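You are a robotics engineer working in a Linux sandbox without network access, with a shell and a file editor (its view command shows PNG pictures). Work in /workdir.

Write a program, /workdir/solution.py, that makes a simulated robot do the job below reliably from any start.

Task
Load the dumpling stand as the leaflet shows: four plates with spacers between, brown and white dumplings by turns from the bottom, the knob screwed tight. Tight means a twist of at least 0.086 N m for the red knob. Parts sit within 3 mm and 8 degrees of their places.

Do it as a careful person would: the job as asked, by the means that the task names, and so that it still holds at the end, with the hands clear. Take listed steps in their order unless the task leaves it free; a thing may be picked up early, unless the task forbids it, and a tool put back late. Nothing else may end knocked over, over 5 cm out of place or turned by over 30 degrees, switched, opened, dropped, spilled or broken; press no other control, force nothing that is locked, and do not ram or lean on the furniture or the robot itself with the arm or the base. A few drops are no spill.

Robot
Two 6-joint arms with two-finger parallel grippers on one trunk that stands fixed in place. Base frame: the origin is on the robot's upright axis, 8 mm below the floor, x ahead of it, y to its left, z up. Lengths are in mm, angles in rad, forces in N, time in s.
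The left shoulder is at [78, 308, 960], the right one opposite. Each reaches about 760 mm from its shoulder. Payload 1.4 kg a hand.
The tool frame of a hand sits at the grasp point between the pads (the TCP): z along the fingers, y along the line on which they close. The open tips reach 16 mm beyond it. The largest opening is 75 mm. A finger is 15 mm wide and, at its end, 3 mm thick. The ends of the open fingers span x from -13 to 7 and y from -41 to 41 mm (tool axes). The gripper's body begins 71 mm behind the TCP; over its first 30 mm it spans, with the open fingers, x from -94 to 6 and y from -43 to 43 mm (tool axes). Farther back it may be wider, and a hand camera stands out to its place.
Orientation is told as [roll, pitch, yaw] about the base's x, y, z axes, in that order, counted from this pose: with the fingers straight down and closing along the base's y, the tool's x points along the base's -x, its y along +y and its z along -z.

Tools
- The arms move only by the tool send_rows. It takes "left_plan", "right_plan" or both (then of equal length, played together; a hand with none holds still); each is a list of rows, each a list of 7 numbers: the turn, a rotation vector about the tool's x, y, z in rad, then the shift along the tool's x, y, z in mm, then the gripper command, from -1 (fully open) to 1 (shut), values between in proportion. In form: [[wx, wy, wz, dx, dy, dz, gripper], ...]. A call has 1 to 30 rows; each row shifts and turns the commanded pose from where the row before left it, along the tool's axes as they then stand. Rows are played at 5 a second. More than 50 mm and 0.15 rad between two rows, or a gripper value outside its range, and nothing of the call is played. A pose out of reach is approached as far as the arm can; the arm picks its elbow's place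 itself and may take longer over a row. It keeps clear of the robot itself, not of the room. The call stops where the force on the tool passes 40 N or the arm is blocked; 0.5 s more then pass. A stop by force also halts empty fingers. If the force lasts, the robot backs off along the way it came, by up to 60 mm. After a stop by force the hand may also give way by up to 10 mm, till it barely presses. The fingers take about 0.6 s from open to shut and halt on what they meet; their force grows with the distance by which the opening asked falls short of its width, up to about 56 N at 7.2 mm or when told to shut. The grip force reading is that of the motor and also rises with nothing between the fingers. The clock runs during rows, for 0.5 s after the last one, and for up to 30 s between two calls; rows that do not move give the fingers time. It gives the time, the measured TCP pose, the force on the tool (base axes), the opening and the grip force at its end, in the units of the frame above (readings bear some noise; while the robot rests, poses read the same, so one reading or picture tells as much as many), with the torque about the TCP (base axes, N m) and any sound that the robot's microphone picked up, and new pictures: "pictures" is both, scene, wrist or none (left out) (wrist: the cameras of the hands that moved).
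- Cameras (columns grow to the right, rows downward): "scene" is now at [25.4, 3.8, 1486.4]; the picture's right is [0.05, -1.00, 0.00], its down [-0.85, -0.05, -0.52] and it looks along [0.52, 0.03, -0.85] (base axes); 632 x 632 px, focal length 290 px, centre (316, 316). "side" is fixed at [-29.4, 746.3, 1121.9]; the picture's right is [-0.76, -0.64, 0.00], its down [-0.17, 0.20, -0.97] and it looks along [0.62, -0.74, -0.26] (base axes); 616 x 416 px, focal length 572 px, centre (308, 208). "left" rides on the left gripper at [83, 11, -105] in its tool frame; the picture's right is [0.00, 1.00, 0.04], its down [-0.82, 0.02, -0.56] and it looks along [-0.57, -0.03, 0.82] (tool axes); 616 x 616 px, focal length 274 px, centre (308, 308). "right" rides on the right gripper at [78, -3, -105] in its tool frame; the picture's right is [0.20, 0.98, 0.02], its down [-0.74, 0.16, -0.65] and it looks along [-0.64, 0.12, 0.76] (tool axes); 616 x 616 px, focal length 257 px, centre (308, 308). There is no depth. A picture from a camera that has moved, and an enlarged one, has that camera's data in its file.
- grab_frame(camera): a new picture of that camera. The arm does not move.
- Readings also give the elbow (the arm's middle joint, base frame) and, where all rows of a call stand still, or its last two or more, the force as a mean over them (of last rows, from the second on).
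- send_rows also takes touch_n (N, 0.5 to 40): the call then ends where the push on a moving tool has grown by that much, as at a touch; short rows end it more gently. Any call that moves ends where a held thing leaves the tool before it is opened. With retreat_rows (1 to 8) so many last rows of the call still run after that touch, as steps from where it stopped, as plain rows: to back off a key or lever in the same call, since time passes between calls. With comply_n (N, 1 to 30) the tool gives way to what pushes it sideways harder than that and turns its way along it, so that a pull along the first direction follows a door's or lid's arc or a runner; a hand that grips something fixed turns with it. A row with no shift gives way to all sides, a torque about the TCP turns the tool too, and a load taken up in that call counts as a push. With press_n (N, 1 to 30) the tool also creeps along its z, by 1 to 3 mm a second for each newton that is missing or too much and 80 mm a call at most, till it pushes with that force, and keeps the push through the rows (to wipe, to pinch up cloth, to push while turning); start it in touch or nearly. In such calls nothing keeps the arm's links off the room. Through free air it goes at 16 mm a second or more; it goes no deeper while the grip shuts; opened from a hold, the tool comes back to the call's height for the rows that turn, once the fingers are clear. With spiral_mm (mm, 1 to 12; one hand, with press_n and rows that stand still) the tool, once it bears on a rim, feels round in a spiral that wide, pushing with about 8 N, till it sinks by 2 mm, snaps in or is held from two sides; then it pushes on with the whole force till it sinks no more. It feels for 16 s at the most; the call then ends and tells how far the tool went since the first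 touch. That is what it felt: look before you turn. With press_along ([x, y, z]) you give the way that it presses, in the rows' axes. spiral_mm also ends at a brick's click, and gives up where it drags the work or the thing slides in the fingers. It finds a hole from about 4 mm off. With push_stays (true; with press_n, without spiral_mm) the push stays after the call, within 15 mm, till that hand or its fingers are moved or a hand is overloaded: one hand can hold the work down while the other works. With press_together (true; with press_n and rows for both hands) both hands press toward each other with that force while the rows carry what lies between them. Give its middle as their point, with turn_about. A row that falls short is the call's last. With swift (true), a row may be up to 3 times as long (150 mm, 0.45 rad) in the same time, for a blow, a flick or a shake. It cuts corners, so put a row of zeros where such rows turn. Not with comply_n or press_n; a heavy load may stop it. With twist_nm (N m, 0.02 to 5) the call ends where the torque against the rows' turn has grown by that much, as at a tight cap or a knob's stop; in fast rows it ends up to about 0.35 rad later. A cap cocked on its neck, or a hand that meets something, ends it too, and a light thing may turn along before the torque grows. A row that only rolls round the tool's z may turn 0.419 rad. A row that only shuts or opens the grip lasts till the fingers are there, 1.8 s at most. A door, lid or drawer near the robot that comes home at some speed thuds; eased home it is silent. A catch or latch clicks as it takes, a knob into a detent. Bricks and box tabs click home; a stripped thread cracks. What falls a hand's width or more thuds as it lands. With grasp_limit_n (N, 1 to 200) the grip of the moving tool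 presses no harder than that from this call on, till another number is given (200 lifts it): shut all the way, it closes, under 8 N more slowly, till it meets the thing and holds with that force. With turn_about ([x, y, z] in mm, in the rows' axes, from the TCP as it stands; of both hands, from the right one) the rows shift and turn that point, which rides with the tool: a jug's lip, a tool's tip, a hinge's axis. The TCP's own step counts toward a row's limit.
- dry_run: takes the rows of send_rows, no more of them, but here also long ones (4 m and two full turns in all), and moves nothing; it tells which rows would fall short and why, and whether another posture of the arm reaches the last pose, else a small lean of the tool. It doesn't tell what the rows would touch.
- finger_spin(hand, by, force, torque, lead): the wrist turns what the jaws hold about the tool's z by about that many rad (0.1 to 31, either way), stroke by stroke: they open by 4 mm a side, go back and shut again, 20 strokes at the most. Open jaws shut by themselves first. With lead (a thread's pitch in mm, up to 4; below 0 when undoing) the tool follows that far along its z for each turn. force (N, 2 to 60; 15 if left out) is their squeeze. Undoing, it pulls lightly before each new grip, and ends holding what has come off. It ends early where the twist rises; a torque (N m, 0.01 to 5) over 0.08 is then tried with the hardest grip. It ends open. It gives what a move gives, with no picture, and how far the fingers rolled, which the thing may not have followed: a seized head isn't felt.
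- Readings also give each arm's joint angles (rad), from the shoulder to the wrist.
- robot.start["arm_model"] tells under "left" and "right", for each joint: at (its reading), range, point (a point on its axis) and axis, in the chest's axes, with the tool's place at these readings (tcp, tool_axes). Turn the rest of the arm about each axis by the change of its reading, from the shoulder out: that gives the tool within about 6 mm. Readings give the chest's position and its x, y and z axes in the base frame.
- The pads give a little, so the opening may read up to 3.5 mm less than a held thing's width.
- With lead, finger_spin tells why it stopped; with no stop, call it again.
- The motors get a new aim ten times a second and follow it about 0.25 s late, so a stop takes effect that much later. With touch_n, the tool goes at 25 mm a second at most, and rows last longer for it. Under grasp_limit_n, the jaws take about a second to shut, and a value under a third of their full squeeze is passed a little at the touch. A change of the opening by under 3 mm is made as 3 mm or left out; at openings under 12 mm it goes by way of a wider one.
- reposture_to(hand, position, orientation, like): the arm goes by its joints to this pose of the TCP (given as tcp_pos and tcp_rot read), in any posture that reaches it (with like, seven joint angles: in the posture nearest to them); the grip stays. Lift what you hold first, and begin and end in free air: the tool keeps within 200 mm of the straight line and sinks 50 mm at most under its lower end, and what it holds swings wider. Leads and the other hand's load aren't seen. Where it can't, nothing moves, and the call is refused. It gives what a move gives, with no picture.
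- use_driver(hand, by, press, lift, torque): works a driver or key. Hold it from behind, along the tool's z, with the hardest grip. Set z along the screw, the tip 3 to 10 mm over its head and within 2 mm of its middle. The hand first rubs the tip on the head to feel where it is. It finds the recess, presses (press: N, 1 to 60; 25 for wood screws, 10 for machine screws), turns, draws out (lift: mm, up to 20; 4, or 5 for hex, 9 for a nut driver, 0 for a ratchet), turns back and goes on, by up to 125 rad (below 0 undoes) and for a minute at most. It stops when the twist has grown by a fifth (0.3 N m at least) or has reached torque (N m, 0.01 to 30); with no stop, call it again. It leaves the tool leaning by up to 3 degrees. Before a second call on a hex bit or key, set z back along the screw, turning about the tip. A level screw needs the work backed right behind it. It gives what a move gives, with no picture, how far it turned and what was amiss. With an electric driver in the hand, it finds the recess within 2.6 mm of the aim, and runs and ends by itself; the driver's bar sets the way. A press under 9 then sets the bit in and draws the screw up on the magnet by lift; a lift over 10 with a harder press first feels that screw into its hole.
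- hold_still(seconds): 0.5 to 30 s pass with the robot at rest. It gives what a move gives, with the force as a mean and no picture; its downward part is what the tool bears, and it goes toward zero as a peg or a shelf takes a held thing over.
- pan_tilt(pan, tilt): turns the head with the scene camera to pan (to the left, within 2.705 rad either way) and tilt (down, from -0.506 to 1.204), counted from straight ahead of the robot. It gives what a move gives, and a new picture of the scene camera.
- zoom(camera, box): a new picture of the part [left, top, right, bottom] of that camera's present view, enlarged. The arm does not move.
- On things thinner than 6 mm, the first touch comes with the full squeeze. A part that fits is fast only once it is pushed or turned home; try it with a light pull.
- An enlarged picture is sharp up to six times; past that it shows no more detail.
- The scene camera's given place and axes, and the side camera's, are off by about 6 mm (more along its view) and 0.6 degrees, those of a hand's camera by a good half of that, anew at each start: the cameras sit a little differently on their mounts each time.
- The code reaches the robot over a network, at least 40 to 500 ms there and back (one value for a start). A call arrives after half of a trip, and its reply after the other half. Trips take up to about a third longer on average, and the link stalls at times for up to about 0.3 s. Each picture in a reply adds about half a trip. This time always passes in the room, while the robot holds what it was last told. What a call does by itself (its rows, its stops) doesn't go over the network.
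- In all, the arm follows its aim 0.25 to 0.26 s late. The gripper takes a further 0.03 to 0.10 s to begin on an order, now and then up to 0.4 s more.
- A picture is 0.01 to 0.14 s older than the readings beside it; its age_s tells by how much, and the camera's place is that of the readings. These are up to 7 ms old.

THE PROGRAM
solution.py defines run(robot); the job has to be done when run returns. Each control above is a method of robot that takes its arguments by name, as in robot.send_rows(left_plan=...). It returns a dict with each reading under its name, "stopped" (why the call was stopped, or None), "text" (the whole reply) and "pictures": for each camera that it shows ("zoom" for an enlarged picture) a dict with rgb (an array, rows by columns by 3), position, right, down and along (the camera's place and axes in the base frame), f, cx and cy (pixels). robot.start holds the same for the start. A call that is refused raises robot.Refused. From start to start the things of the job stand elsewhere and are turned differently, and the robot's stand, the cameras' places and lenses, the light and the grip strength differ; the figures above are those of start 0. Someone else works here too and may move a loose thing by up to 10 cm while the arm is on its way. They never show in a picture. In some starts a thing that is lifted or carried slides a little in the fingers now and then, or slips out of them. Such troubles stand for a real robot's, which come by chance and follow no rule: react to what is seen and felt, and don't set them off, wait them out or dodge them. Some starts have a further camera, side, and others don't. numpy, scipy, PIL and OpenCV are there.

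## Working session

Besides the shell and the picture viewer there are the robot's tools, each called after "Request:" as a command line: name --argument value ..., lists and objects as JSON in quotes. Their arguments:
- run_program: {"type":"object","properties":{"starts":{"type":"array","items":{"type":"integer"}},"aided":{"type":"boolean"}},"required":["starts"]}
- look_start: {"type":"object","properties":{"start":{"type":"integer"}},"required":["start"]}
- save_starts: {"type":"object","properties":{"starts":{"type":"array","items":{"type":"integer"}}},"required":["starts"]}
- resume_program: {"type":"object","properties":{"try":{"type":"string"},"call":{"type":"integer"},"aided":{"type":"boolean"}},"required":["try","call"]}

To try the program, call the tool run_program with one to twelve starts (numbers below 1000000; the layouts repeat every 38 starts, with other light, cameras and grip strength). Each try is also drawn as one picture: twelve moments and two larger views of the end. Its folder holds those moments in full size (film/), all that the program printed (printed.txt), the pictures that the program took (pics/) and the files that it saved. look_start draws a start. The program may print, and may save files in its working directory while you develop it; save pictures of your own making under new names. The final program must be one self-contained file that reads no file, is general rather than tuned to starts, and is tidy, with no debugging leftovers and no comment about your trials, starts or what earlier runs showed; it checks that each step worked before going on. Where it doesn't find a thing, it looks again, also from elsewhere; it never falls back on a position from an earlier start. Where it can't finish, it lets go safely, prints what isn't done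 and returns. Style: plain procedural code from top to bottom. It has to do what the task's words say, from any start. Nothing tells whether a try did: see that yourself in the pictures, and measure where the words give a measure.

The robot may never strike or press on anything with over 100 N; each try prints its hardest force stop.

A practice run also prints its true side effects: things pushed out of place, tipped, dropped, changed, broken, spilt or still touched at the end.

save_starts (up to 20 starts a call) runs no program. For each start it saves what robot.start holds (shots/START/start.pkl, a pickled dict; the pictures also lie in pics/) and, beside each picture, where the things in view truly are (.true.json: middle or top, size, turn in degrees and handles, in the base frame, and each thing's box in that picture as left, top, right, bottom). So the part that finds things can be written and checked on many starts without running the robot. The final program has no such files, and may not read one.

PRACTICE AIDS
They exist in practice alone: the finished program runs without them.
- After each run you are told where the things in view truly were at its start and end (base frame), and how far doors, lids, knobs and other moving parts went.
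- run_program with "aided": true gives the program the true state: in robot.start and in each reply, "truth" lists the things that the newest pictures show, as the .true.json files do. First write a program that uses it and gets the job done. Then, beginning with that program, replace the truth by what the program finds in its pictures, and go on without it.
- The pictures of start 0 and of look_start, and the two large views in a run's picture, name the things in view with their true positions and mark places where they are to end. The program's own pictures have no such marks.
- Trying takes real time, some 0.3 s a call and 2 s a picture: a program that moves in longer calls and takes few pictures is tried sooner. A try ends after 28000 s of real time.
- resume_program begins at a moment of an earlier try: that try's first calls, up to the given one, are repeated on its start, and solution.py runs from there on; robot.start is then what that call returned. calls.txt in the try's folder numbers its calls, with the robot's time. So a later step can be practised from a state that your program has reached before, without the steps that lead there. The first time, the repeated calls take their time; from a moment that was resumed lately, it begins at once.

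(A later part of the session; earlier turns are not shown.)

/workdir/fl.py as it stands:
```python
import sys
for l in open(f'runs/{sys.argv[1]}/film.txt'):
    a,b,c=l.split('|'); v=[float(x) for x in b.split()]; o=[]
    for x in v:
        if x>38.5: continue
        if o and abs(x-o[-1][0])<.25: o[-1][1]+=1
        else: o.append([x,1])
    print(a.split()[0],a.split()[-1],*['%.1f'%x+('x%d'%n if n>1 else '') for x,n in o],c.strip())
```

```bash
cd /workdir && python3 fl.py 033_start18
```

```text
sh2.2 40.9 38.2x2 35.4x2 34.1 33.1 32.7x18 32.5/1.5
sh2.2 35.0 34.5 33.6 33.1x4 32.2x3 31.3 30.3 29.8x13 29.4/4.5
sh2.2 35.6 35.6 33.9 33.4 33.0x21 32.8/1.8
sh2.2 34.7 34.4 33.6 33.3x4 32.4 32.1x2 30.9 29.8 29.3x13 28.8/5.2
sh2.2 35.8 36.1 34.5 33.6x3 33.3x2 32.0 30.6 32.1x4 31.8x11 31.4/2.4
sh2.2 35.3 35.5 33.0x23 32.8/1.7
sh2.2 42.6 36.8x2 34.7 34.3x3 33.6 32.2 31.2 30.8x13 30.5/3.8
sh2.2 34.7 34.6x2 34.1x2 33.3 31.5 30.8x18 30.2/3.6
sh2.2 35.0 34.8x2 33.4 31.9 31.4x20 31.1/2.4
sh2.2 40.3 37.1x2 34.7x2 34.4x2 32.8 31.6 31.2 30.9x7 31.2x6 30.8/3.1
sh2.2 43.1 37.9x2 35.3x2 35.0 33.6 32.9 32.6x15 32.2/1.5
sh2.2 43.4 37.4x2 35.3 34.8x3 33.3 32.0 31.5 31.2x13 30.8/2.9
sh2.2 42.8 37.1x2 34.8 34.4x2 33.6 32.3 31.2x2 30.9x12 30.5/3.0
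sh2.2 35.3 35.2x3 34.6 33.1 32.1 31.6x18 31.1/2.5
sh2.2 37.2 36.8 34.9x2 34.6 33.9 32.4 31.6 31.2x17 30.8/3.4
sh3 35.0 35.2x2 33.1 32.7x4 31.9x2 30.6 29.1 30.2 29.2 28.3 28.0x4 27.0 27.3 26.9 26.1 25.6 25.1 25.2/7.7
sh3 34.2 34.5 32.0x2 31.7 30.3 29.6 29.3x18 28.8/1.8
sh3 35.8 36.0 33.1 31.7 31.2 30.6x3 29.4 27.9 27.5 27.2x14 26.9/4.4
sh3 35.8 33.1x2 31.4 30.6 30.3x2 29.6 28.4 27.6 27.2x15 26.6/4.3
sh3 35.8 36.0 32.9x2 31.1 30.8 30.4x2 29.7 28.2 27.5 27.1x14 26.6/4.5
sh3 33.9 34.0x2 31.5x2 31.2 30.8 29.1 28.2 27.8x16 27.4/3.1
sh3 41.7 36.5x2 33.6x2 31.4 31.1x2 30.3 29.1 28.2 27.8x12 27.2/4.4
sh3 33.3 33.7 31.4 31.0x2 30.5 29.2 28.1 27.8x17 27.2/3.8
sh3 36.1 36.4 33.5 32.3 31.3 31.0x3 30.6 29.4 28.2 27.6x14 27.2/4.0
sh3 42.6 37.2x2 34.3x2 31.8x2 31.1 29.9 29.5 29.1x13 28.6/2.1
sh3 34.7 35.1 33.4 32.1 31.4 30.3 29.7x4 29.0 27.7 27.0x2 26.3 25.9x10 25.2/7.6
sh3 34.7 34.5x2 31.9x2 31.2 30.2 29.6 29.3x17 28.8/1.9
sh3 35.0 35.2 32.4x2 31.4 30.3 29.8x4 29.1 27.5 28.1 27.2 26.3 26.0x10 25.5/7.2
sh3 42.8 37.5x2 34.7 34.3 31.9x3 30.1 29.5x14 28.8/1.9
sh3 37.8 35.6 35.1 32.7 32.3 31.4 30.3 29.9 29.6x3 29.3 27.5 28.2 27.4 26.4 25.9x9 25.5/7.2
sh4 32.8 32.8x2 31.4 30.6 30.2x3 28.7 27.6 27.1x15 26.6/4.8
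sh4 41.7 35.7 33.2 32.9 31.4 30.8 30.4x2 30.1 29.3 27.8 27.2x7 26.9x4 26.6/4.6
sh4 42.6 36.7 35.5 33.8 31.7 31.3x2 30.9 29.5 28.4 27.8x12 27.4/3.3
sh4 33.6 33.7 31.9 31.3x3 30.1 28.9 28.1 27.7x16 27.4/3.7
sh4 43.4 37.5 35.7 34.5 32.0x2 31.1 29.8 29.5x3 28.3 26.9 26.5x9 25.8/5.9
sh4 33.9 34.2x2 31.8x2 31.4 29.9 29.2x3 28.2 27.2 26.3x13 25.8/6.2
sh4 36.7 34.9 34.0 32.1 31.4x2 30.0 29.3 28.9x2 28.6 27.4 26.6 26.1x12 25.5/7.0
sh4 36.7 33.9x2 31.6x2 31.1 30.2 29.0x2 28.7x3 27.9 26.8 27.9 26.9 25.9 25.5x8 24.9/8.5
```

```bash
cd /workdir && ls && wc -l src/*.py && cat src/4_motion.py
```

```text
C0.pkl
C13.pkl
C4.pkl
C8.pkl
V4.pkl
an.py
ba1.py
base.py
cal1.py
cal2.py
cal3.py
dev.py
dims.py
ed.py
fake.py
fin.py
fk.py
fl.py
fs.py
gs.py
kin.py
kn.sh
mk.sh
mont.py
mr.py
pics
replay.py
runs
shots
sm.sh
solution.py
src
src_v1
src_v2
src_v3
start0
sv.py
t1.py
t10.py
t2.py
t3.py
t4.py
t5.py
t6.py
t7.py
t8.py
t9.py
tr.sh
vis0.py
x1.py
  217 src/1_geometry.py
  172 src/2_model.py
  335 src/3_vision.py
  211 src/4_motion.py
  742 src/5_task.py
   59 src/9_dev.py
 1736 total


# ---------------------------------------------------------------- moving

BENCH_EDGE, BENCH_TOP = 210, 897
BENCH = np.array([(BENCH_EDGE, y, BENCH_TOP) for y in range(-600, 601, 15)])
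STIFFNESS = np.array([80e3, 80e3, 80e3, 13e3, 10e3, 10e3])
FRICTION = np.array([.003, .011, .011, .009, .005, .005])
JERK = np.array([.0013, .0022, .0025, .0025, .002, .0015])


def joints_for(side, T):
    """The true joint angles for a true tool pose, and the margin that the motors have to their limits."""
    arm = ARMS[side]
    q, span = solve(inv(where(arm['on'])) @ T)
    motor = q - arm['basis'] @ arm['errors']
    return q, min(span, (JOINT_LIMITS - abs(motor)).min())


def radial(side, point):
    return bearing(point[:2] - arm_base(side)[:2, 3])


def surroundings(side, gap, load=(), ignore=(), other_at=None):
    """What an arm and its load have to keep clear of, with the other hand where it is or at the given poses."""
    other = ARMS[OTHER[side]]
    skip = list(ignore) + held(side)
    points = [BENCH, apply(where(MODEL['board']), MODEL['tray'])]
    points += [apply(sized(where(part)), SKINS[part['kind']]) for part in known_parts()
               if not any(part is one for one in skip)]
    postures = [other['frames']] if other_at is None else [chain(joints_for(OTHER[side], T)[0]) for T in other_at]
    for frames, (joint, body) in itertools.product(postures, arm_solids(OTHER[side], other['gap'])):
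        corners = body['corners'] + 15 * np.sign(body['corners'] - body['centre'])
        points.append(apply(where(other['on']) @ frames[joint], (2 * corners + corners[:, None]).reshape(-1, 3) / 3))
    bodies = [(joint, np.eye(4), body) for joint, body in arm_solids(side, gap)]
    bodies += [(6, sized(part['pose']), body) for part in load for body in SOLIDS[part['kind']]]
    return {'side': side, 'points': cKDTree(np.vstack(points)), 'bodies': bodies, 'floor': where(MODEL['board'])[2, 3]}


def clearance(around, T, enough=30):
    """The free room round the arm at a tool pose; below zero in a collision or out of reach."""
    q, margin = joints_for(around['side'], T)
    room = min(enough, 400 * (margin - .025))
    if room < -30:
        return room
    frames, base = chain(q), where(ARMS[around['side']]['on'])
    for joint, pose, body in around['bodies']:
        F = base @ frames[joint] @ pose
        corners = apply(F, body['corners'])
        room = min(room, corners[:, 2].min() - around['floor'],
                   np.maximum(corners[:, 0] - BENCH_EDGE, corners[:, 2] - BENCH_TOP).min())
        near = around['points'].query_ball_point(apply(F, body['centre']), body['reach'] + enough)
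        if near:
            planes = body['planes'] @ inv(F)
            room = min(room, (around['points'].data[near] @ planes[:, :3].T + planes[:, 3]).max(1).min())
    return room


def route(around, start, goal):
    """A free way between two tool poses: straight if it can be, else over points tried at random."""
    ends = [(T, clearance(around, T)) for T in (start, goal)]

    def free(A, B, margin):
        path = between(A, B, 10, .05)
        return all(clearance(around, path[i]) >= min([margin] + [room - 1 + .12 * norm((path[i] - T)[:3, 3])
                                                                 for T, room in ends])
                   for i in [-1, *RNG.permutation(len(path) - 1)])

    ways = ([[start]], [[goal]])
    stops = [start, goal] if free(start, goal, 25) else None
    for attempt in range(900):
        if stops:
            return [T for A, B in zip(stops, stops[1:]) for T in between(A, B, 10, .05)]
        margin, wide = 25 * .998 ** attempt, min(1, .3 + attempt / 40) * RNG.uniform(.15, 1)
        via = start @ motion(vector(inv(start) @ goal) * np.clip(RNG.uniform(-.4, 1.4), 0, 1))
        via = shift(*wide * RNG.uniform([-150, -120, -20], [80, 120, 260])) @ via
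        via = via @ motion(np.r_[0, 0, 0, RNG.normal(0, .25 * wide ** 2, 3)])
        for known in ways:
            known.sort(key=lambda way: norm((way[-1] - via)[:3, 3]) + 60 * len(way))
        links = [next((way + [via] for way in known[:5] if free(way[-1], via, margin)), None) for known in ways]
        for known, link in zip(ways, links):
            known += [link] if link else []
        stops = links[0] + links[1][-2::-1] if all(links) else None
    raise RuntimeError(f"the {around['side']} arm finds no free way")


def way_out(around, T):
    """A pose above and behind a grip, from which the hand comes and goes most freely."""
    options = [raised(T, up) @ shift(0, 0, -back) for up, back in ((35, 20), (45, 0), (20, 40), (5, 55))]
    return max(options, key=lambda out: sum(clearance(around, P, 12) for P in between(T, out, 12)))


def send(robot, side, aims, **options):
    """Plays a list of motor aims, one a row."""
    arm = ARMS[side]
    rows = []
    for q in aims:
        for T in between(arm['aim'], arm_base(side) @ chain(q)[6], 48, .145):
            v = vector(inv(arm['aim']) @ T)
            rows.append([round(float(x), 9) for x in (*v[3:], *v[:3], arm['grip'])])
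            arm['aim'] = T
    arm['aim'] = arm_base(side) @ chain(aims[-1])[6]
    for first in range(0, len(rows), 30):
        reply = take_readings(robot.send_rows(**{side + '_plan': rows[first:first + 30]}, **options))
        if reply['stopped']:
            arm['aim'] = read_tool(reply, side)
            raise RuntimeError(f"the {side} arm was stopped: {reply['stopped']}")
        if 'out of reach' in reply['text']:
            arm['aim'] = arm_base(side) @ chain(arm['q'] + arm['sag'])[6]
            raise RuntimeError(f'the {side} arm fell short of its aim')
    return reply


def drive(robot, side, targets, learn=.3, push=0, **options):
    """Moves through true joint angles, aiming ahead by the joints' friction and by a push downward."""
    arm = ARMS[side]
    offset = arm['basis'] @ arm['errors']
    reached, ways, aims = arm['q'] + offset, np.zeros(6), []
    for target in targets:
        moving = abs(target - reached) > 2e-4
        ways = np.where(moving, np.sign(target - reached), ways)
        reached = np.where(moving, target, reached)
        motor = reached - offset + np.eye(6)[0] * abs(ways[0]) * (ways[0] + arm['play']) * GEAR_PLAY
        frames = chain(reached)
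        torques = -push * frames[6][2, :3] @ jacobian(frames)[:3]
        aims.append(motor + arm['sag'] + ways * arm['friction'] + torques / STIFFNESS)
    reply = send(robot, side, aims + aims[-1:], **options)
    short = (motor - arm['q']) * np.where(ways == 0, 2 * (abs(motor - arm['q']) > .003), 1)
    lesson = learn * np.clip(short, -.01, .01)
    arm['sag'] = np.clip(arm['sag'] + lesson, -.04, .04)
    arm['friction'] = np.clip(arm['friction'] + ways * lesson / 5, .5 * FRICTION, 2 * FRICTION)
    trace('drive', side, len(targets), ways, short, arm['sag'], arm['friction'])
    return reply


def follow(robot, side, path, **options):
    return drive(robot, side, [joints_for(side, T)[0] for T in path], **options)


def glide(robot, side, goal, step=6, **options):
    """A straight, slow move."""
    return follow(robot, side, between(where(ARMS[side]), goal, step, step / 100), **options)


def travel(robot, side, goal):
    """A move through free air that speeds up and slows down gently."""
    arm = ARMS[side]
    if norm(vector(inv(where(arm)) @ goal) / np.repeat([12, .06], 3)) < 1:
        return
    around = surroundings(side, max(arm['gap'], 37.5 * (1 - arm['grip'])), held(side))
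    path = [where(arm)] + route(around, where(arm), goal)
    joints = np.array([joints_for(side, T)[0] for T in path])
    t = np.linspace(0, 1, min(29, len(path) // 2 + 4))[1:]
    at = (3 * t ** 2 - 2 * t ** 3) * (len(path) - 1)
    drive(robot, side, np.array([np.interp(at, range(len(path)), column) for column in joints.T]).T)


def settle(robot, side, goal, across=.7, height=1., tries=10):
    """Nudges the fewest joints that it takes until the tool is that near the goal."""
    arm = ARMS[side]
    weight = np.kron(np.eye(2), goal[:3, :3]) / np.array([across, across, height, .015, .015, .04])[:, None]
    for attempt in range(tries):
        miss = weight @ vector(inv(where(arm)) @ goal)
        if norm(miss) < 1.2 + attempt / 10:
            break
        J = weight @ jacobian(arm['frames'])
        options = []
        for use in itertools.product((0, 1), repeat=6):
            step = np.linalg.lstsq(J * use, miss, rcond=None)[0] * use
            options.append((norm(miss - J @ step) ** 2 + norm(J * JERK * use) ** 2, step))
        step = min(options[1:], key=lambda option: option[0])[1]
        drive(robot, side, [arm['q'] + arm['basis'] @ arm['errors'] + step], .5)
    trace('settle', side, attempt, (goal - where(arm))[:3, 3])
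    return norm((goal - where(arm))[:3, 3])


def dip(robot, side, depth):
    """Lowers the tool by the shoulder alone, which keeps it from straying sideways."""
    arm = ARMS[side]
    step = np.eye(6)[1] * depth / (norm(arm['pose'][:2, 3]) - 20)
    drive(robot, side, [arm['q'] + arm['basis'] @ arm['errors'] + step * k / 5 for k in range(1, 6)], 0)


def set_fingers(robot, side, gap, force=200):
    """Eases off whatever the arm pushes with, then moves the fingers."""
    arm = ARMS[side]
    rest = [arm['q'] + arm['sag']]
    send(robot, side, rest)
    arm['grip'] = 1 - min(gap, 75) / 37.5
    send(robot, side, rest * 3, grasp_limit_n=force)


def snap(robot, name, point=None, width=0):
    """Takes a picture, enlarged to that width round a point if one is given."""
    if point is None:
        return prepare(name, robot.grab_frame(camera=name)['pictures'][name])
    whole = MODEL['views'][name]
    ray = apply(inv(where(CAMERAS[name])), point)
    size = min(whole['rgb'].shape[:2])
    half = np.clip(whole['f'] * width / 2 / max(ray[2], 1), size / 12, size / 2)
    u, v = np.clip(project(whole, ray), half, size - half)
    reply = robot.zoom(camera=name, box=[int(u - half), int(v - half), int(u + half), int(v + half)])
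    return prepare(name, reply['pictures']['zoom'])


def look(robot, names, point=None, width=0):
    """Fits the model to a new picture from each of these cameras, and marks the parts that they show."""
    for part in PARTS:
        part['seen'] = False
    for name in names:
        study(snap(robot, name, point, width))
```

```bash
cd /workdir && cat src/5_task.py
```

```text
# ---------------------------------------------------------------- getting to know the scene

def park(robot, side):
    travel(robot, side, shift(230, 470 * SIDE[side], 1030) @ attitude(40 * DEG * SIDE[side], 15 * DEG))


def view(robot, side, point, distance, swing, tilt, other_at=()):
    """Brings an empty hand's camera to about that view of a point, clear of where the other hand is and will be."""
    around = surroundings(side, 75, other_at=[where(ARMS[OTHER[side]]), *other_at])
    options = []
    for far, aside, lean in itertools.product((0, 40, 80, 120, 160, -40), (0, -12, 12, -24, 24), (0, -10, 10, 20)):
        T = (shift(*point) @ attitude(radial(side, point) - SIDE[side] * (swing + aside) * DEG, (tilt + lean) * DEG)
             @ shift(.34 * (distance + far) - 83, 0, 105 - .94 * (distance + far)))
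        options.append((3 * clearance(around, T, 30) - abs(far) / 4 - abs(aside) - lean ** 2 / 10, T))
    ARMS[side]['grip'] = -1
    travel(robot, side, max(options, key=lambda option: option[0])[1])


def watch(robot, side, other_at=()):
    view(robot, side, on_rod(110 + 10 * len(tiers())), 350, 30, 42, other_at)


def doubt_stand(slack=2):
    """After a touch the stand may stand a little elsewhere, and its plates may have turned or tipped."""
    stand = MODEL['stand']
    T = where(stand)
    attach(stand, MODEL['board'], shift(*T[:2, 3], 0) @ turn(2, bearing(T[:3, 0])), [slack, slack, .7, .003, .003, .02])
    for plate in tiers():
        loosen(plate, np.array([.1, .1, .05, .01, .01, .02]) * (2.5 if plate is tiers()[-1] else 1))


def survey(robot):
    """Looks the table over with the arms aside, and finds every part that is not where it was."""
    stand = MODEL['stand']
    for side in SIDE:
        park(robot, side)
    regions = [np.array([480, y, 750]) for y in (0, 330, -330)]
    pictures = [snap(robot, 'scene', region, 540) for region in regions]
    if LOADED and match(pictures[0], tiers()[-1])[0] < .55:
        doubt_stand(10)
        steps = range(-110, 111, 22)
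        seek(pictures[0], stand, [shift(x, y, 0) for x in steps for y in steps], [stand] + LOADED[-5:])
        find_turn(pictures[0], tiers()[-1], -np.pi, np.pi)
    for part in PARTS:
        part.update(seen=False, doubts=0)
    for picture in pictures:
        study(picture)
    for part in parts(state='loose'):
        if not (confirmed(part) or part is stand and LOADED):
            part['state'] = 'missing'
    find_missing(pictures)
    for side, region in (('right', regions[0]), ('left', regions[0]), ('left', regions[1]), ('right', regions[2])):
        if parts(state='missing') and not held(side):
            view(robot, side, region, 350, 0, 10)
            picture = snap(robot, side, region, 540)
            study(picture)
            find_missing([picture])
            park(robot, side)
    find_tray(pictures)
    if stand['state'] == 'missing':
        raise RuntimeError('the stand is nowhere to be seen')


def find_turn(picture, node, low, high):
    """Finds how far, between two angles, the stand or its top plate has turned."""
    loosen(node, [0, 0, 0, 0, 0, .06])
    moves = [turn(2, angle) for angle in np.linspace(low, high, int(abs(high - low) / (8 * DEG)) + 2)]
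    seek(picture, node, moves, top_tiers(2 if node is MODEL['stand'] else 1))


def calibrate(robot):
    for side in SIDE:
        for offset, distance, swing, tilt in (((-40, 60, 0), 330, 0, 25), ((-60, 280, 0), 250, -30, 20),
                                              ((-40, -80, 0), 250, -25, 35), ((0, 120, 0), 230, 35, 40)):
            view(robot, side, on_rod(0) + np.multiply(offset, (1, SIDE[side], 1)), distance, swing, tilt)
            look(robot, [side])
        watch(robot, side)
        look(robot, [side])
    for part in parts(state='loose'):
        part['home'][:2] = middle(part)[:2]


# ---------------------------------------------------------------- choosing grips

PAD = shift(-1, 0, -10)
GRIP_HEIGHT = {'stand': 186, 'plate': 22, 'spacer': 19.5, 'dumpling': 18, 'knob': 34}
GRIP_WIDTH = {'stand': 8, 'plate': 18, 'spacer': 18, 'dumpling': 33, 'knob': 31}
GRIP_FORCE = {'stand': 200, 'plate': 40, 'spacer': 25, 'dumpling': 1.5, 'knob': 30}
TILTS = {'stand': (55, 70, 85), 'plate': (54.5, 53, 50, 45, 30, 10), 'spacer': (54.5, 53, 50, 45, 30, 10),
         'dumpling': (45, 50, 40, 55, 30, 0), 'knob': (52, 57, 45, 30, 10)}
SWINGS = np.arange(-100, 101, 10) * DEG


def heading_of(T):
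    return bearing(T[:3, 1]) - np.pi / 2


def gripping(part, heading, tilt):
    """The tool pose that has a part between the pads, the fingertips 8.5 mm lower but off its floor."""
    T = sized(where(part))
    point = apply(T, [0, 0, GRIP_HEIGHT[part['kind']]])
    if lean_of(where(part)) > 25 * DEG and part['kind'] != 'knob':
        point = middle(part) + [0, 0, 3]
    return shift(*point) @ shift(0, 0, 6 * (np.cos(tilt) + abs(np.sin(tilt))) - 8.5) @ attitude(heading, tilt) @ PAD


def placing(kind, in_hand, point, heading, lean=0):
    """The tool pose that rests a held part on a point, upright or with a lean toward the heading."""
    T = turn(2, heading) @ turn(1, lean)
    if abs(lean) > 10 * DEG:
        corners = apply(sized(T), np.vstack([body['corners'] for body in SOLIDS[kind]]))
        T = shift(*-corners[:, :2].mean(0), -corners[:, 2].min()) @ T
    return shift(*point) @ T @ turn(2, -heading_of(inv(in_hand))) @ inv(in_hand)


def ease(around, poses, enough=10):
    """How good a set of poses is: by free room, by distance from the joints' limits and by a straight wrist."""
    room = min(clearance(around, T, enough) for T in poses)
    margin = min(joints_for(around['side'], T)[1] for T in poses)
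    swing = wrap(heading_of(poses[0]) - radial(around['side'], poses[0][:3, 3]))
    score = room + 3 * min(room - 3, 0) + 15 * min(margin, .35) - 2 * swing ** 2
    return score + RNG.normal(0, max(MODEL['troubles'] - 1, 0)) if room > 0 else -np.inf


def spot(point, lift=35, lean=0):
    """A target: the point on which a part is to rest, from how high it comes down, and how it leans."""
    return {'point': point, 'lift': lift, 'lean': lean * DEG}


def best_heading(side, part, in_hand, target):
    """The score and the heading with which a part so held is best lowered onto a target."""
    kind, point = part['kind'], target['point']
    around = surroundings(side, GRIP_WIDTH[kind] * MODEL['scale'] + 7, ignore=[part] + tiers(), other_at=[])
    options = []
    for heading in radial(side, point) + SWINGS:
        T = placing(kind, in_hand, point, heading, target['lean'])
        askew = wrap(bearing((T @ in_hand)[:3, 0]) - radial('right', point), 120 * DEG) * (kind == 'plate')
        options.append((ease(around, [T, raised(T, target['lift'])]) - 8 * abs(askew), heading))
    return max(options)


def best_grip(choices, targets):
    """The part, arm, heading, tilt and target that serve best, or None. What the tiers will hem in goes first."""
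    best, found = -np.inf, None
    for part, side in itertools.product(choices, SIDE):
        kind = part['kind']
        around = surroundings(side, GRIP_WIDTH[kind] * MODEL['scale'] + 12, ignore=[part] + tiers() * on_stand(part))
        tilts, headings = TILTS[kind], radial(side, middle(part)) + SWINGS
        if lean_of(where(part)) > 25 * DEG:
            tilts, headings = range(-55, 56, 10), bearing(where(part)[:3, 2]) + np.array([0, np.pi])
        across = max(0, -SIDE[side] * (middle(part) - on_rod(0))[1] - 80) / 5
        urgent = 1.5 * max(0, 105 - norm(middle(part) - on_rod(0)))
        for tilt in np.array(tilts) * DEG:
            picks = [(ease(around, [T, raised(T, 30)]) + urgent - across - 6 * (tilt < 35 * DEG), heading, T)
                     for heading in headings for T in [gripping(part, heading, tilt)]]
            for first, heading, T in sorted(picks, key=lambda pick: -pick[0])[:8 if kind == 'plate' else 2]:
                for target in targets if first + 15.3 > best else []:
                    score = first + best_heading(side, part, inv(T) @ where(part), target)[0]
                    if score > best:
                        best, found = score, (part, side, heading, tilt, target)
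    trace('plan', best, found)
    return found


def on_stand(part):
    return bool(norm((middle(part) - on_rod(0))[:2]) < RADIUS['plate'] and middle(part)[2] > on_rod(25)[2])


def room_at(point, newcomer):
    """The distance from a point on the board to the nearest other loose part, less the overhang of a loaded stand."""
    def overhang(part):
        kinds = part['kind'], newcomer['kind']
        return ('stand' in kinds) * (12 if 'plate' in kinds else 23)

    return min([norm(point[:2] - middle(part)[:2]) - RADIUS[part['kind']] - overhang(part)
                for part in parts(state='loose') if part is not newcomer] + [999])


def free_places(part):
    """The nearest places that this part, or one as large, has left free."""
    homes = [apply(where(MODEL['board']), other['home']) for other in PARTS
             if 'home' in other and RADIUS[other['kind']] >= RADIUS[part['kind']]]
    homes = [home for home in homes if room_at(home, part) > .9 * RADIUS[part['kind']]]
    return sorted(homes, key=lambda home: norm(home - middle(part)) + abs(home[0] - 400))[:4]


# ---------------------------------------------------------------- picking and placing

def behold(robot, side, part):
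    """Whether a part shows where it should: to a hand's camera or, if something is in the way, to the others."""
    part['doubts'] = 0
    look(robot, [side])
    if not part['seen']:
        look(robot, [OTHER[side], 'scene'], middle(part), 300)
    return confirmed(part)


def grasp(robot, side, kind):
    """Shuts the fingers on a part, on a soft one only so far that it takes no dent. Gives whether they hold it."""
    arm, width = ARMS[side], GRIP_WIDTH[kind] * MODEL['scale']
    asked = .94 * width if kind == 'dumpling' else 0
    set_fingers(robot, side, asked, GRIP_FORCE[kind])
    if arm['gap'] > width + 3 and arm['squeeze'] < 1:
        set_fingers(robot, side, arm['gap'] + 4)
        set_fingers(robot, side, asked, GRIP_FORCE[kind])
    trace('note', 'gap', arm['gap'], width, arm['squeeze'])
    return .7 * width < arm['gap'] < width + 3 and (arm['gap'] > asked + .3 or arm['squeeze'] > 1)


def pick(robot, part, side, heading, tilt):
    arm, kind = ARMS[side], part['kind']
    width = GRIP_WIDTH[kind] * MODEL['scale']
    arm['grip'] = 1 - (width + 14) / 37.5
    T = gripping(part, heading, tilt)
    out = (way_out(surroundings(side, width + 14, ignore=[part]), T) - T)[:3, 3]

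    def goal(share):
        return shift(*share * out) @ gripping(part, heading, tilt)

    travel(robot, side, goal(1))
    loosen(part, np.r_[2 * norm(where(part)[:2, :3], axis=0), 0, 0, .03])
    if not behold(robot, side, part):
        MODEL['vacant'].append(middle(part))
        part['state'] = 'missing'
        raise RuntimeError(f'the {kind} is not where it was')
    if MODEL['troubles'] < 2 and any(other['doubts'] > 1.5 for other in parts(state='loose')):
        raise RuntimeError('something has been moved')
    glide(robot, side, goal(.45))
    settle(robot, side, goal(.45), 2, 3)
    glide(robot, side, raised(goal(0), 3), 4)
    behold(robot, side, part)
    settle(robot, side, goal(0), .9, .7)
    if not grasp(robot, side, kind):
        raise RuntimeError(f'the fingers did not get hold of the {kind}')
    in_hand = inv(where(arm)) @ where(part)
    in_hand = shift(0, -apply(sized(in_hand), [0, 0, GRIP_HEIGHT[kind]])[1], 0) @ in_hand
    attach(part, arm, in_hand, [1, 1, .7, .03, .03, .05]).update(state='held', side=side)
    glide(robot, side, raised(where(arm), 30))
    picture = snap(robot, side)
    if kind == 'plate':
        seek(picture, part, [turn(2, angle * DEG) for angle in range(-24, 25, 6)], [part])
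    study(picture)


def rest_on(part, parent):
    attach(part, parent, inv(where(parent)) @ where(part), [1.5, 1.5, 2, .04, .04, .05])['state'] = 'loose'


def let_go(robot, side):
    """Opens the fingers a little and draws them off."""
    set_fingers(robot, side, ARMS[side]['gap'] + 9)
    back_off(robot, side)


def back_off(robot, side):
    arm = ARMS[side]
    glide(robot, side, way_out(surroundings(side, arm['gap'], held(side)), where(arm)))


def stand_confirmed():
    bases = [MODEL['stand']] + tiers()[-1:]
    return any(map(confirmed, bases)) and all(base['doubts'] < 1.5 for base in bases)


def sight(robot, side, part, point, width):
    """Measures a held part, which may have slid in the fingers, against the stand."""
    for slack in (1, 3, 6):
        loosen(part, slack * np.array([.7, .7, 1, .025, .025, .025]))
        loosen(MODEL['stand'], [slack - 1, slack - 1, 0, 0, 0, 0])
        look(robot, [side, OTHER[side]], point, width)
        if confirmed(part) and stand_confirmed():
            return
    raise RuntimeError(f"the held {part['kind']} or the stand is not where it should be")


def set_down(robot, side, part, target):
    """Puts the held part down on the board."""
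    heading = best_heading(side, part, part['pose'], target)[1]
    goal = placing(part['kind'], part['pose'], target['point'], heading, target['lean'])
    travel(robot, side, raised(goal, 35))
    loosen(part, [1, 1, 1, .03, .03, .03])
    look(robot, [side])
    goal = placing(part['kind'], part['pose'], target['point'], heading, target['lean'])
    glide(robot, side, raised(goal, 8), 4)
    settle(robot, side, raised(goal, 3), 3, 1)
    dip(robot, side, 4)
    rest_on(part, MODEL['board'])
    let_go(robot, side)


def set_aside(robot, choices):
    """Stands a part up at a free place, or at least lays it there, for a better grip the next time."""
    for leans, part in itertools.product(((0,), (22, -22), (90, -90)), choices):
        allowed = part['kind'] == 'dumpling' or leans[0] == 0 or (leans[0] == 90 and part['kind'] != 'plate')
        grip = allowed and best_grip([part], [spot(point, lean=lean) for point in free_places(part) for lean in leans])
        if grip:
            pick(robot, *grip[:4])
            set_down(robot, grip[1], part, grip[4])
            survey(robot)
            return
    raise RuntimeError(f"no {choices[0]['kind']} can be reached")


def make_room(robot):
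    """Moves the stand, as little as will do, if it is out of an arm's reach or hemmed in."""
    stand = MODEL['stand']

    def fits(point, spare):
        far = max(norm(point[:2] - where(arm['on'])[:2, 3]) for arm in ARMS.values())
        rim = norm(MODEL['tray'][:, :2] - point[:2], axis=1).min(initial=999)
        return (far < 668 - spare and point[0] < stand['home'][0] + 40 - spare
                and room_at(point, stand) > 58 + spare and (rim > 62 or not spare))

    if not fits(on_rod(0), 0):
        steps = sorted(itertools.product(range(-160, 101, 5), range(-120, 121, 5), [0]), key=norm)
        points = (on_rod(0) + step for spare in (10, 3) for step in steps if fits(on_rod(0) + step, spare))
        grip = best_grip([stand], [spot(point) for point in itertools.islice(points, 1)])
< truncated lines 320-419 >
...   doubt_stand()
    raise RuntimeError(f"the {part['kind']} does not go onto the rod")


def thread(robot, kind, colour):
    """Lowers a plate or a spacer down the rod."""
    height = stack_height()
    side, part, hold = fetch(robot, kind, colour, spot(on_rod(height), ROD_TOP + 22 - height, -1))
    start_on_rod(robot, side, part, hold)
    for stage in np.linspace(level(part), height + 1, int((ROD_TOP - height) / 35) + 2)[1:]:
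        glide(robot, side, placing(kind, part['pose'], on_rod(stage), *hold), 3)
        if level(part) > stage + 12:
            break
    lowered = level(part) < height + 7
    trace('note', 'lowered', level(part) - height)
    if not lowered:
        doubt_stand()
        sight(robot, side, part, middle(part), 260)
    drop_on_rod(part)
    let_go(robot, side)
    inspect(robot)
    trace('note', 'placed', part['seen'], part['pose'][:2, 3], level(part) - height, lean_of(part['pose']) / DEG)
    if part['doubts'] > .5 or not (part['seen'] or lowered):
        raise RuntimeError(f'the {kind} does not sit on the stand')
    return part


def stack(robot, kind, colour):
    part = left_on_rod(robot, kind)
    if not (part or LOADED or parts(state='held')):
        make_room(robot)
    return part or thread(robot, kind, colour)


def well_point(plate, index):
    return apply(sized(where(plate)) @ WELLS[index], [0, 0, WELL_FLOOR])


def off_place(part):
    """How far a part on the stand is from the middle of its well, or else from the rod."""
    places = [MODEL['scale'] * well[:2, 3] for well in WELLS] if part['kind'] == 'dumpling' else [0]
    return min(norm(part['pose'][:2, 3] - place) for place in places)


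def well_angle(plate, index):
    """Where a well lies round the rod, counted from the side that faces the right arm."""
    return wrap(bearing(well_point(plate, index) - where(plate)[:3, 3]) - radial('right', on_rod(0)) - np.pi)


def poking(plate, angle, swing, tilt):
    """The right tool's pose that has its shut fingertips on the floor of a well at that angle."""
    toward = radial('right', on_rod(0))
    point = apply(shift(*where(plate)[:3, 3]) @ sized(turn(2, toward + angle)), [-WELL_RING - 5, 0, WELL_FLOOR])
    return shift(*point) @ attitude(toward + swing, tilt) @ shift(-6, 0, -15)


def plan_sweep(plate, sweep):
    """The swing and tilt of the hand for each angle of a sweep, changing gently and clear of rod and parts."""
    around = surroundings('right', 0, ignore=LOADED, other_at=[])
    holds = np.array(list(itertools.product(range(-48, 49, 6), range(40, 56, 3)))) * DEG
    change = (((holds - holds[:, None]) / [14 * DEG, 8 * DEG]) ** 2).sum(2)
    costs, plans = np.zeros(len(holds)), [[]] * len(holds)
    for angle in sweep:
        room = np.array([clearance(around, raised(poking(plate, angle, *hold), 2)) for hold in holds])
        plans = [plans[before] + [hold] for before, hold in zip((costs + change).argmin(1), holds)]
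        costs = (costs + change).min(1) + np.exp(np.minimum(10 - room, 40) / 2.5) + .3 * holds[:, 0] ** 2
    return np.array(plans[costs.argmin()])


def turn_plate(robot, plate, index, goal):
    """Turns the top plate with the right hand's shut fingertips in an empty well."""
    angle = well_angle(plate, index)
    sweep = np.linspace(*sorted([angle, goal]), int(abs(goal - angle) / (8 * DEG)) + 2)
    holds = plan_sweep(plate, sweep)

    def pose(at, height=0):
        return raised(poking(plate, at, *(np.interp(at, sweep, column) for column in holds.T)), height)

    watch(robot, 'left', [pose(at, height) for at in sweep for height in (0, 50)])
    ARMS['right']['grip'] = 1
    travel(robot, 'right', pose(angle, 40))
    look(robot, SIDE, middle(plate), 200)
    if not plate['seen']:
        raise RuntimeError('the top plate is not where it was')
    glide(robot, 'right', pose(angle, 5), 5)
    settle(robot, 'right', pose(angle, 2), 2, 1.2)
    trace('note', 'drag', [min(clearance(surroundings('right', 0, ignore=LOADED), pose(a, h)) for a in np.linspace(angle, goal, 30)).round() for h in (2, 45)], (holds.T / DEG).round().astype(int).tolist())
    for _ in range(6):
        left = np.clip(goal - well_angle(plate, index), -70 * DEG, 70 * DEG)
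        trace('note', 'turn left', left / DEG, 'slip', (angle - well_angle(plate, index)) / DEG)
        if abs(left) < 1.5 * DEG or abs(angle - well_angle(plate, index)) > 25 * DEG:
            break
        arc = np.linspace(angle, angle + left, int(abs(left) / (3 * DEG)) + 3)
        follow(robot, 'right', [pose(at) for at in np.r_[angle, angle, arc]], learn=0, push=.8)
        angle += left
        doubt_stand()
        picture = snap(robot, 'left', middle(plate), 200)
        find_turn(picture, plate, 0, left)
        study(picture)
    glide(robot, 'right', raised(where(ARMS['right']), 45))
    inspect(robot)
    if not plate['seen']:
        raise RuntimeError('the top plate did not turn as it should')


def present_well(robot, plate):
    """Turns an empty well into reach; before the last dumpling, in line with the wells below."""
    empty = [i for i in range(3) if not any(part['on'] is plate and part['well'] == i for part in LOADED)]
    for _ in range(4):
        in_line = -60 * DEG + wrap(well_angle(tiers()[0], 0) + CREEP + 60 * DEG, 120 * DEG) * (len(tiers()) > 1)
        goal, allowed = np.clip(in_line, -72 * DEG, -48 * DEG), 10 * DEG
        if len(empty) == 1:
            goal = min(in_line + 120 * DEG * (in_line < -45 * DEG), 75 * DEG)
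            allowed = (2.5 if len(tiers()) > 1 else 10) * DEG
        index = min(empty, key=lambda i: abs(well_angle(plate, i) - .3 * goal))
        if abs(well_angle(plate, index) - goal) < allowed or any(map(on_stand, parts(state='loose'))):
            break
        turn_plate(robot, plate, index, goal)
    return index


def set_in(robot, kind, colour):
    """Sets a dumpling into a well of the top plate."""
    plate = tiers()[-1]
    index = plate['next'] = plate['next'] if parts(state='held') else present_well(robot, plate)
    side, part, hold = fetch(robot, kind, colour, spot(well_point(plate, index)))

    def goal(height):
        return placing(kind, part['pose'], well_point(plate, index) + [0, 0, height], *hold)

    travel(robot, side, goal(35))
    sight(robot, side, part, well_point(plate, index), 200)
    glide(robot, side, goal(6), 4)
    sight(robot, side, part, well_point(plate, index), 200)
    settle(robot, side, goal(1.8), .6, .9)
    rest_on(part, plate)
    part['pose'] = shift(*part['pose'][:2, 3], WELL_FLOOR)
    let_go(robot, side)
    inspect(robot)
    trace('note', 'placed', part['seen'], off_place(part), part['pose'][2, 3], lean_of(part['pose']) / DEG)
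    if not part['seen'] or off_place(part) > 2 + .1 * MODEL['troubles'] or lean_of(part['pose']) > 6 * DEG:
        raise RuntimeError('the dumpling does not sit in the middle of its well')
    part['well'] = index
    return part


# ---------------------------------------------------------------- the knob

TIGHT = .086
MOST_TURNS = 12


def set_knob(robot, kind, colour):
    side, knob, hold = fetch(robot, kind, colour, spot(on_rod(ROD_TOP - 8)))
    start_on_rod(robot, side, knob, hold)
    drop_on_rod(knob)
    let_go(robot, side)
    inspect(robot)
    trace('note', 'placed', knob['seen'], knob['pose'][:3, 3], level(knob), lean_of(knob['pose']) / DEG)
    if not knob['seen']:
        raise RuntimeError('the knob does not sit on the rod')
    return knob


def plan_strokes(knob):
    """The arm, the tilt and the run of headings that turn the knob farthest clockwise in one stroke."""
    options = []
    for side, tilt in itertools.product(SIDE, np.arange(50, 76, 5) * DEG):
        around = surroundings(side, 60, ignore=[knob, MODEL['stand']], other_at=[])
        headings = radial(side, on_rod(0)) + np.arange(65, -66, -5) * DEG
        poses = [gripping(knob, heading, tilt) for heading in headings]
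        free = [clearance(around, T) > 8 and margin > .15 and agility(q) > .36
                for T in poses for q, margin in [joints_for(side, T)]]
        for usable, group in itertools.groupby(zip(free, headings), key=lambda pair: pair[0]):
            stroke = [heading for _, heading in group]
            options.append((usable * len(stroke) - tilt, side, tilt, stroke))
    return max(options)[1:]


def turn_knob(robot, side, knob, path, push):
    """Turns the gripped knob under a push. Gives the angle by which the stand turned along, and the twist read."""
    before = bearing(where(tiers()[-2])[:3, 0])
    reply = follow(robot, side, path, learn=0, push=push)
    doubt_stand()
    loosen(MODEL['stand'], [0, 0, 0, .01, .01, 0])
    loosen(knob, [.2, .2, .5, .005, .005, 0])
    picture = snap(robot, OTHER[side], on_rod(130), 280)
    find_turn(picture, MODEL['stand'], 0, wrap(heading_of(path[-1]) - heading_of(path[0])))
    study(picture)
    along = wrap(before - bearing(where(tiers()[-2])[:3, 0]))
    trace('note', 'knob turned', heading_of(path[-1]) / DEG, 'along', along / DEG, 'level', level(knob), 'lean', lean_of(where(MODEL['stand'])) / DEG, 'M', reply[side + '_moment'])
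    return along, reply[side + '_moment'][2]


def grip_knob(robot, side, knob, heading, tilt):
    """Opens the fingers round the knob, swings them to a heading and shuts them."""
    set_fingers(robot, side, 60)
    swing = np.linspace(heading + wrap(heading_of(where(ARMS[side])) - heading), heading, 22)
    follow(robot, side, [gripping(knob, h, tilt) for h in swing])
    doubt_stand()
    look(robot, SIDE, on_rod(130), 280)
    if not knob['seen']:
        raise RuntimeError('the knob is no longer on the rod')
    settle(robot, side, gripping(knob, heading, tilt), .9, 1.5)
    if not grasp(robot, side, 'knob'):
        raise RuntimeError('the fingers did not get hold of the knob')


def screw_down(robot, knob):
    """Screws the knob onto the top plate's hub and on, until the twist drags the pressed-down stand along."""
    side, tilt, stroke = plan_strokes(knob)
    swing = stroke[0] - stroke[-1]
    trace('note', 'strokes', side, tilt / DEG, np.degrees(stroke)[[0, -1]])
    watch(robot, OTHER[side], [gripping(knob, heading, tilt) for heading in stroke[::2]])
    travel(robot, side, raised(gripping(knob, stroke[0], tilt), 20) @ shift(0, 0, -25))
    glide(robot, side, gripping(knob, stroke[0], tilt))
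    dragged = firm = 0
    for n in range(int(MOST_TURNS * 2 * np.pi / swing)):
        grip_knob(robot, side, knob, stroke[0], tilt)
        trace('step', 20, n)
        path = [gripping(knob, heading, tilt) for heading in stroke]
        piece, push = (3, 7) if level(knob) < stack_height() + 1.6 else (13, 3)
        for first in range(0, len(path) - 1, piece):
            along, twist = turn_knob(robot, side, knob, path[first:first + piece + 1], push)
            flat = lean_of(where(MODEL['stand'])) < .7 * DEG
            dragged += along * (along > 2 * DEG and (flat or twist > 1.5 * TIGHT))
            firm = firm + 1 if twist > 2 * TIGHT else firm * (twist > TIGHT)
            if dragged > 5 * DEG and level(knob) > stack_height() + 3:
                grip_knob(robot, side, knob, stroke[-1], tilt)
                turn_knob(robot, side, knob, [gripping(knob, heading, tilt) for heading in stroke[:-21:-1]], 0)
                raise RuntimeError('the knob jams above its seat')
            if dragged > 4 * DEG and firm > 1 or dragged > 25 * DEG:
                let_go(robot, side)
                return knob
    raise RuntimeError('the knob does not come tight')


def screw_on(robot, kind, colour):
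    return screw_down(robot, left_on_rod(robot, kind) or set_knob(robot, kind, colour))


# ---------------------------------------------------------------- the job

STEPS = [step for colour in ('brown', 'white', 'brown', 'white')
         for step in [(stack, 'plate', 'steel')] + [(set_in, 'dumpling', colour)] * 3 + [(stack, 'spacer', 'black')]]
STEPS[-1] = (screw_on, 'knob', 'red')
TRIES = 8


def free_hands(robot):
    """Feels what the hands still hold, lets go of what is on the rod, and draws back from what is near."""
    for side, arm in ARMS.items():
        for part in held(side):
            lost = not grasp(robot, side, part['kind'])
            over_rod = part['kind'] != 'stand' and norm((where(part)[:3, 3] - on_rod(level(part)))[:2]) < 6
            if over_rod and MODEL['stand']['doubts'] < 1.5 and (lost or level(part) < ROD_TOP - 3):
                drop_on_rod(part)
            elif lost:
                rest_on(part, MODEL['board'])
                part['state'] = 'missing'
        if arm['gap'] < 40 and not held(side):
            set_fingers(robot, side, arm['gap'] + 9)
        if clearance(surroundings(side, arm['gap']), where(arm)) < 15:
            back_off(robot, side)


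def recover(robot):
    free_hands(robot)
    if MODEL['stand']['state'] == 'held':
        put_back(robot, MODEL['stand'])
    doubt_stand()
    survey(robot)


def persist(robot, action, *details):
    """Does a step. After a mishap it frees the hands, looks where everything is, and does it again."""
    for troubles in range(TRIES):
        MODEL['troubles'] = troubles
        trace('step', len(LOADED), *details)
        try:
            if troubles or any(part['doubts'] > 2 for part in parts(state='loose')):
                recover(robot)
            return action(robot, *details)
        except (RuntimeError, ValueError, robot.Refused) as trouble:
            trace('note', 'TROUBLE', trouble, '' if isinstance(trouble, RuntimeError) else traceback.format_exc())
            reason = str(trouble)
    raise RuntimeError(reason)


def load(robot):
    for step in STEPS[len(LOADED):]:
        LOADED.append(persist(robot, *step))
        LOADED[-1]['state'] = 'placed'
    persist(robot, inspect)
    for part in LOADED:
        trace('note', 'final', nm(part), part['seen'], part['doubts'], off_place(part), lean_of(where(part)) / DEG)
        if part['doubts'] > 2 or off_place(part) > 3:
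            print(f"Not sure: a {part['colour']} {part['kind']} may be out of its place.")


def withdraw(robot):
    """Puts down what is held and takes the hands clear."""
    free_hands(robot)
    for part in parts(state='held'):
        put_back(robot, part)
    for side in SIDE:
        park(robot, side)


def run(robot):
    build_model(robot.start)
    picture = take_readings(robot.pan_tilt(pan=0, tilt=1))['pictures']['scene']
    attach(CAMERAS['scene'], None, read_camera(picture), [5, 5, 8, .01, .01, .01])
    try:
        persist(robot, survey)
        persist(robot, calibrate)
        load(robot)
    except RuntimeError as trouble:
        undone = ', '.join(f'{colour} {kind}' for _, kind, colour in STEPS[len(LOADED):])
        print(f"Stopped, as {trouble}. Not done: {undone or 'the last check'}.")
    try:
        withdraw(robot)
    except (RuntimeError, ValueError, robot.Refused) as trouble:
        print(f'The hands may not be clear: {trouble}.')
```

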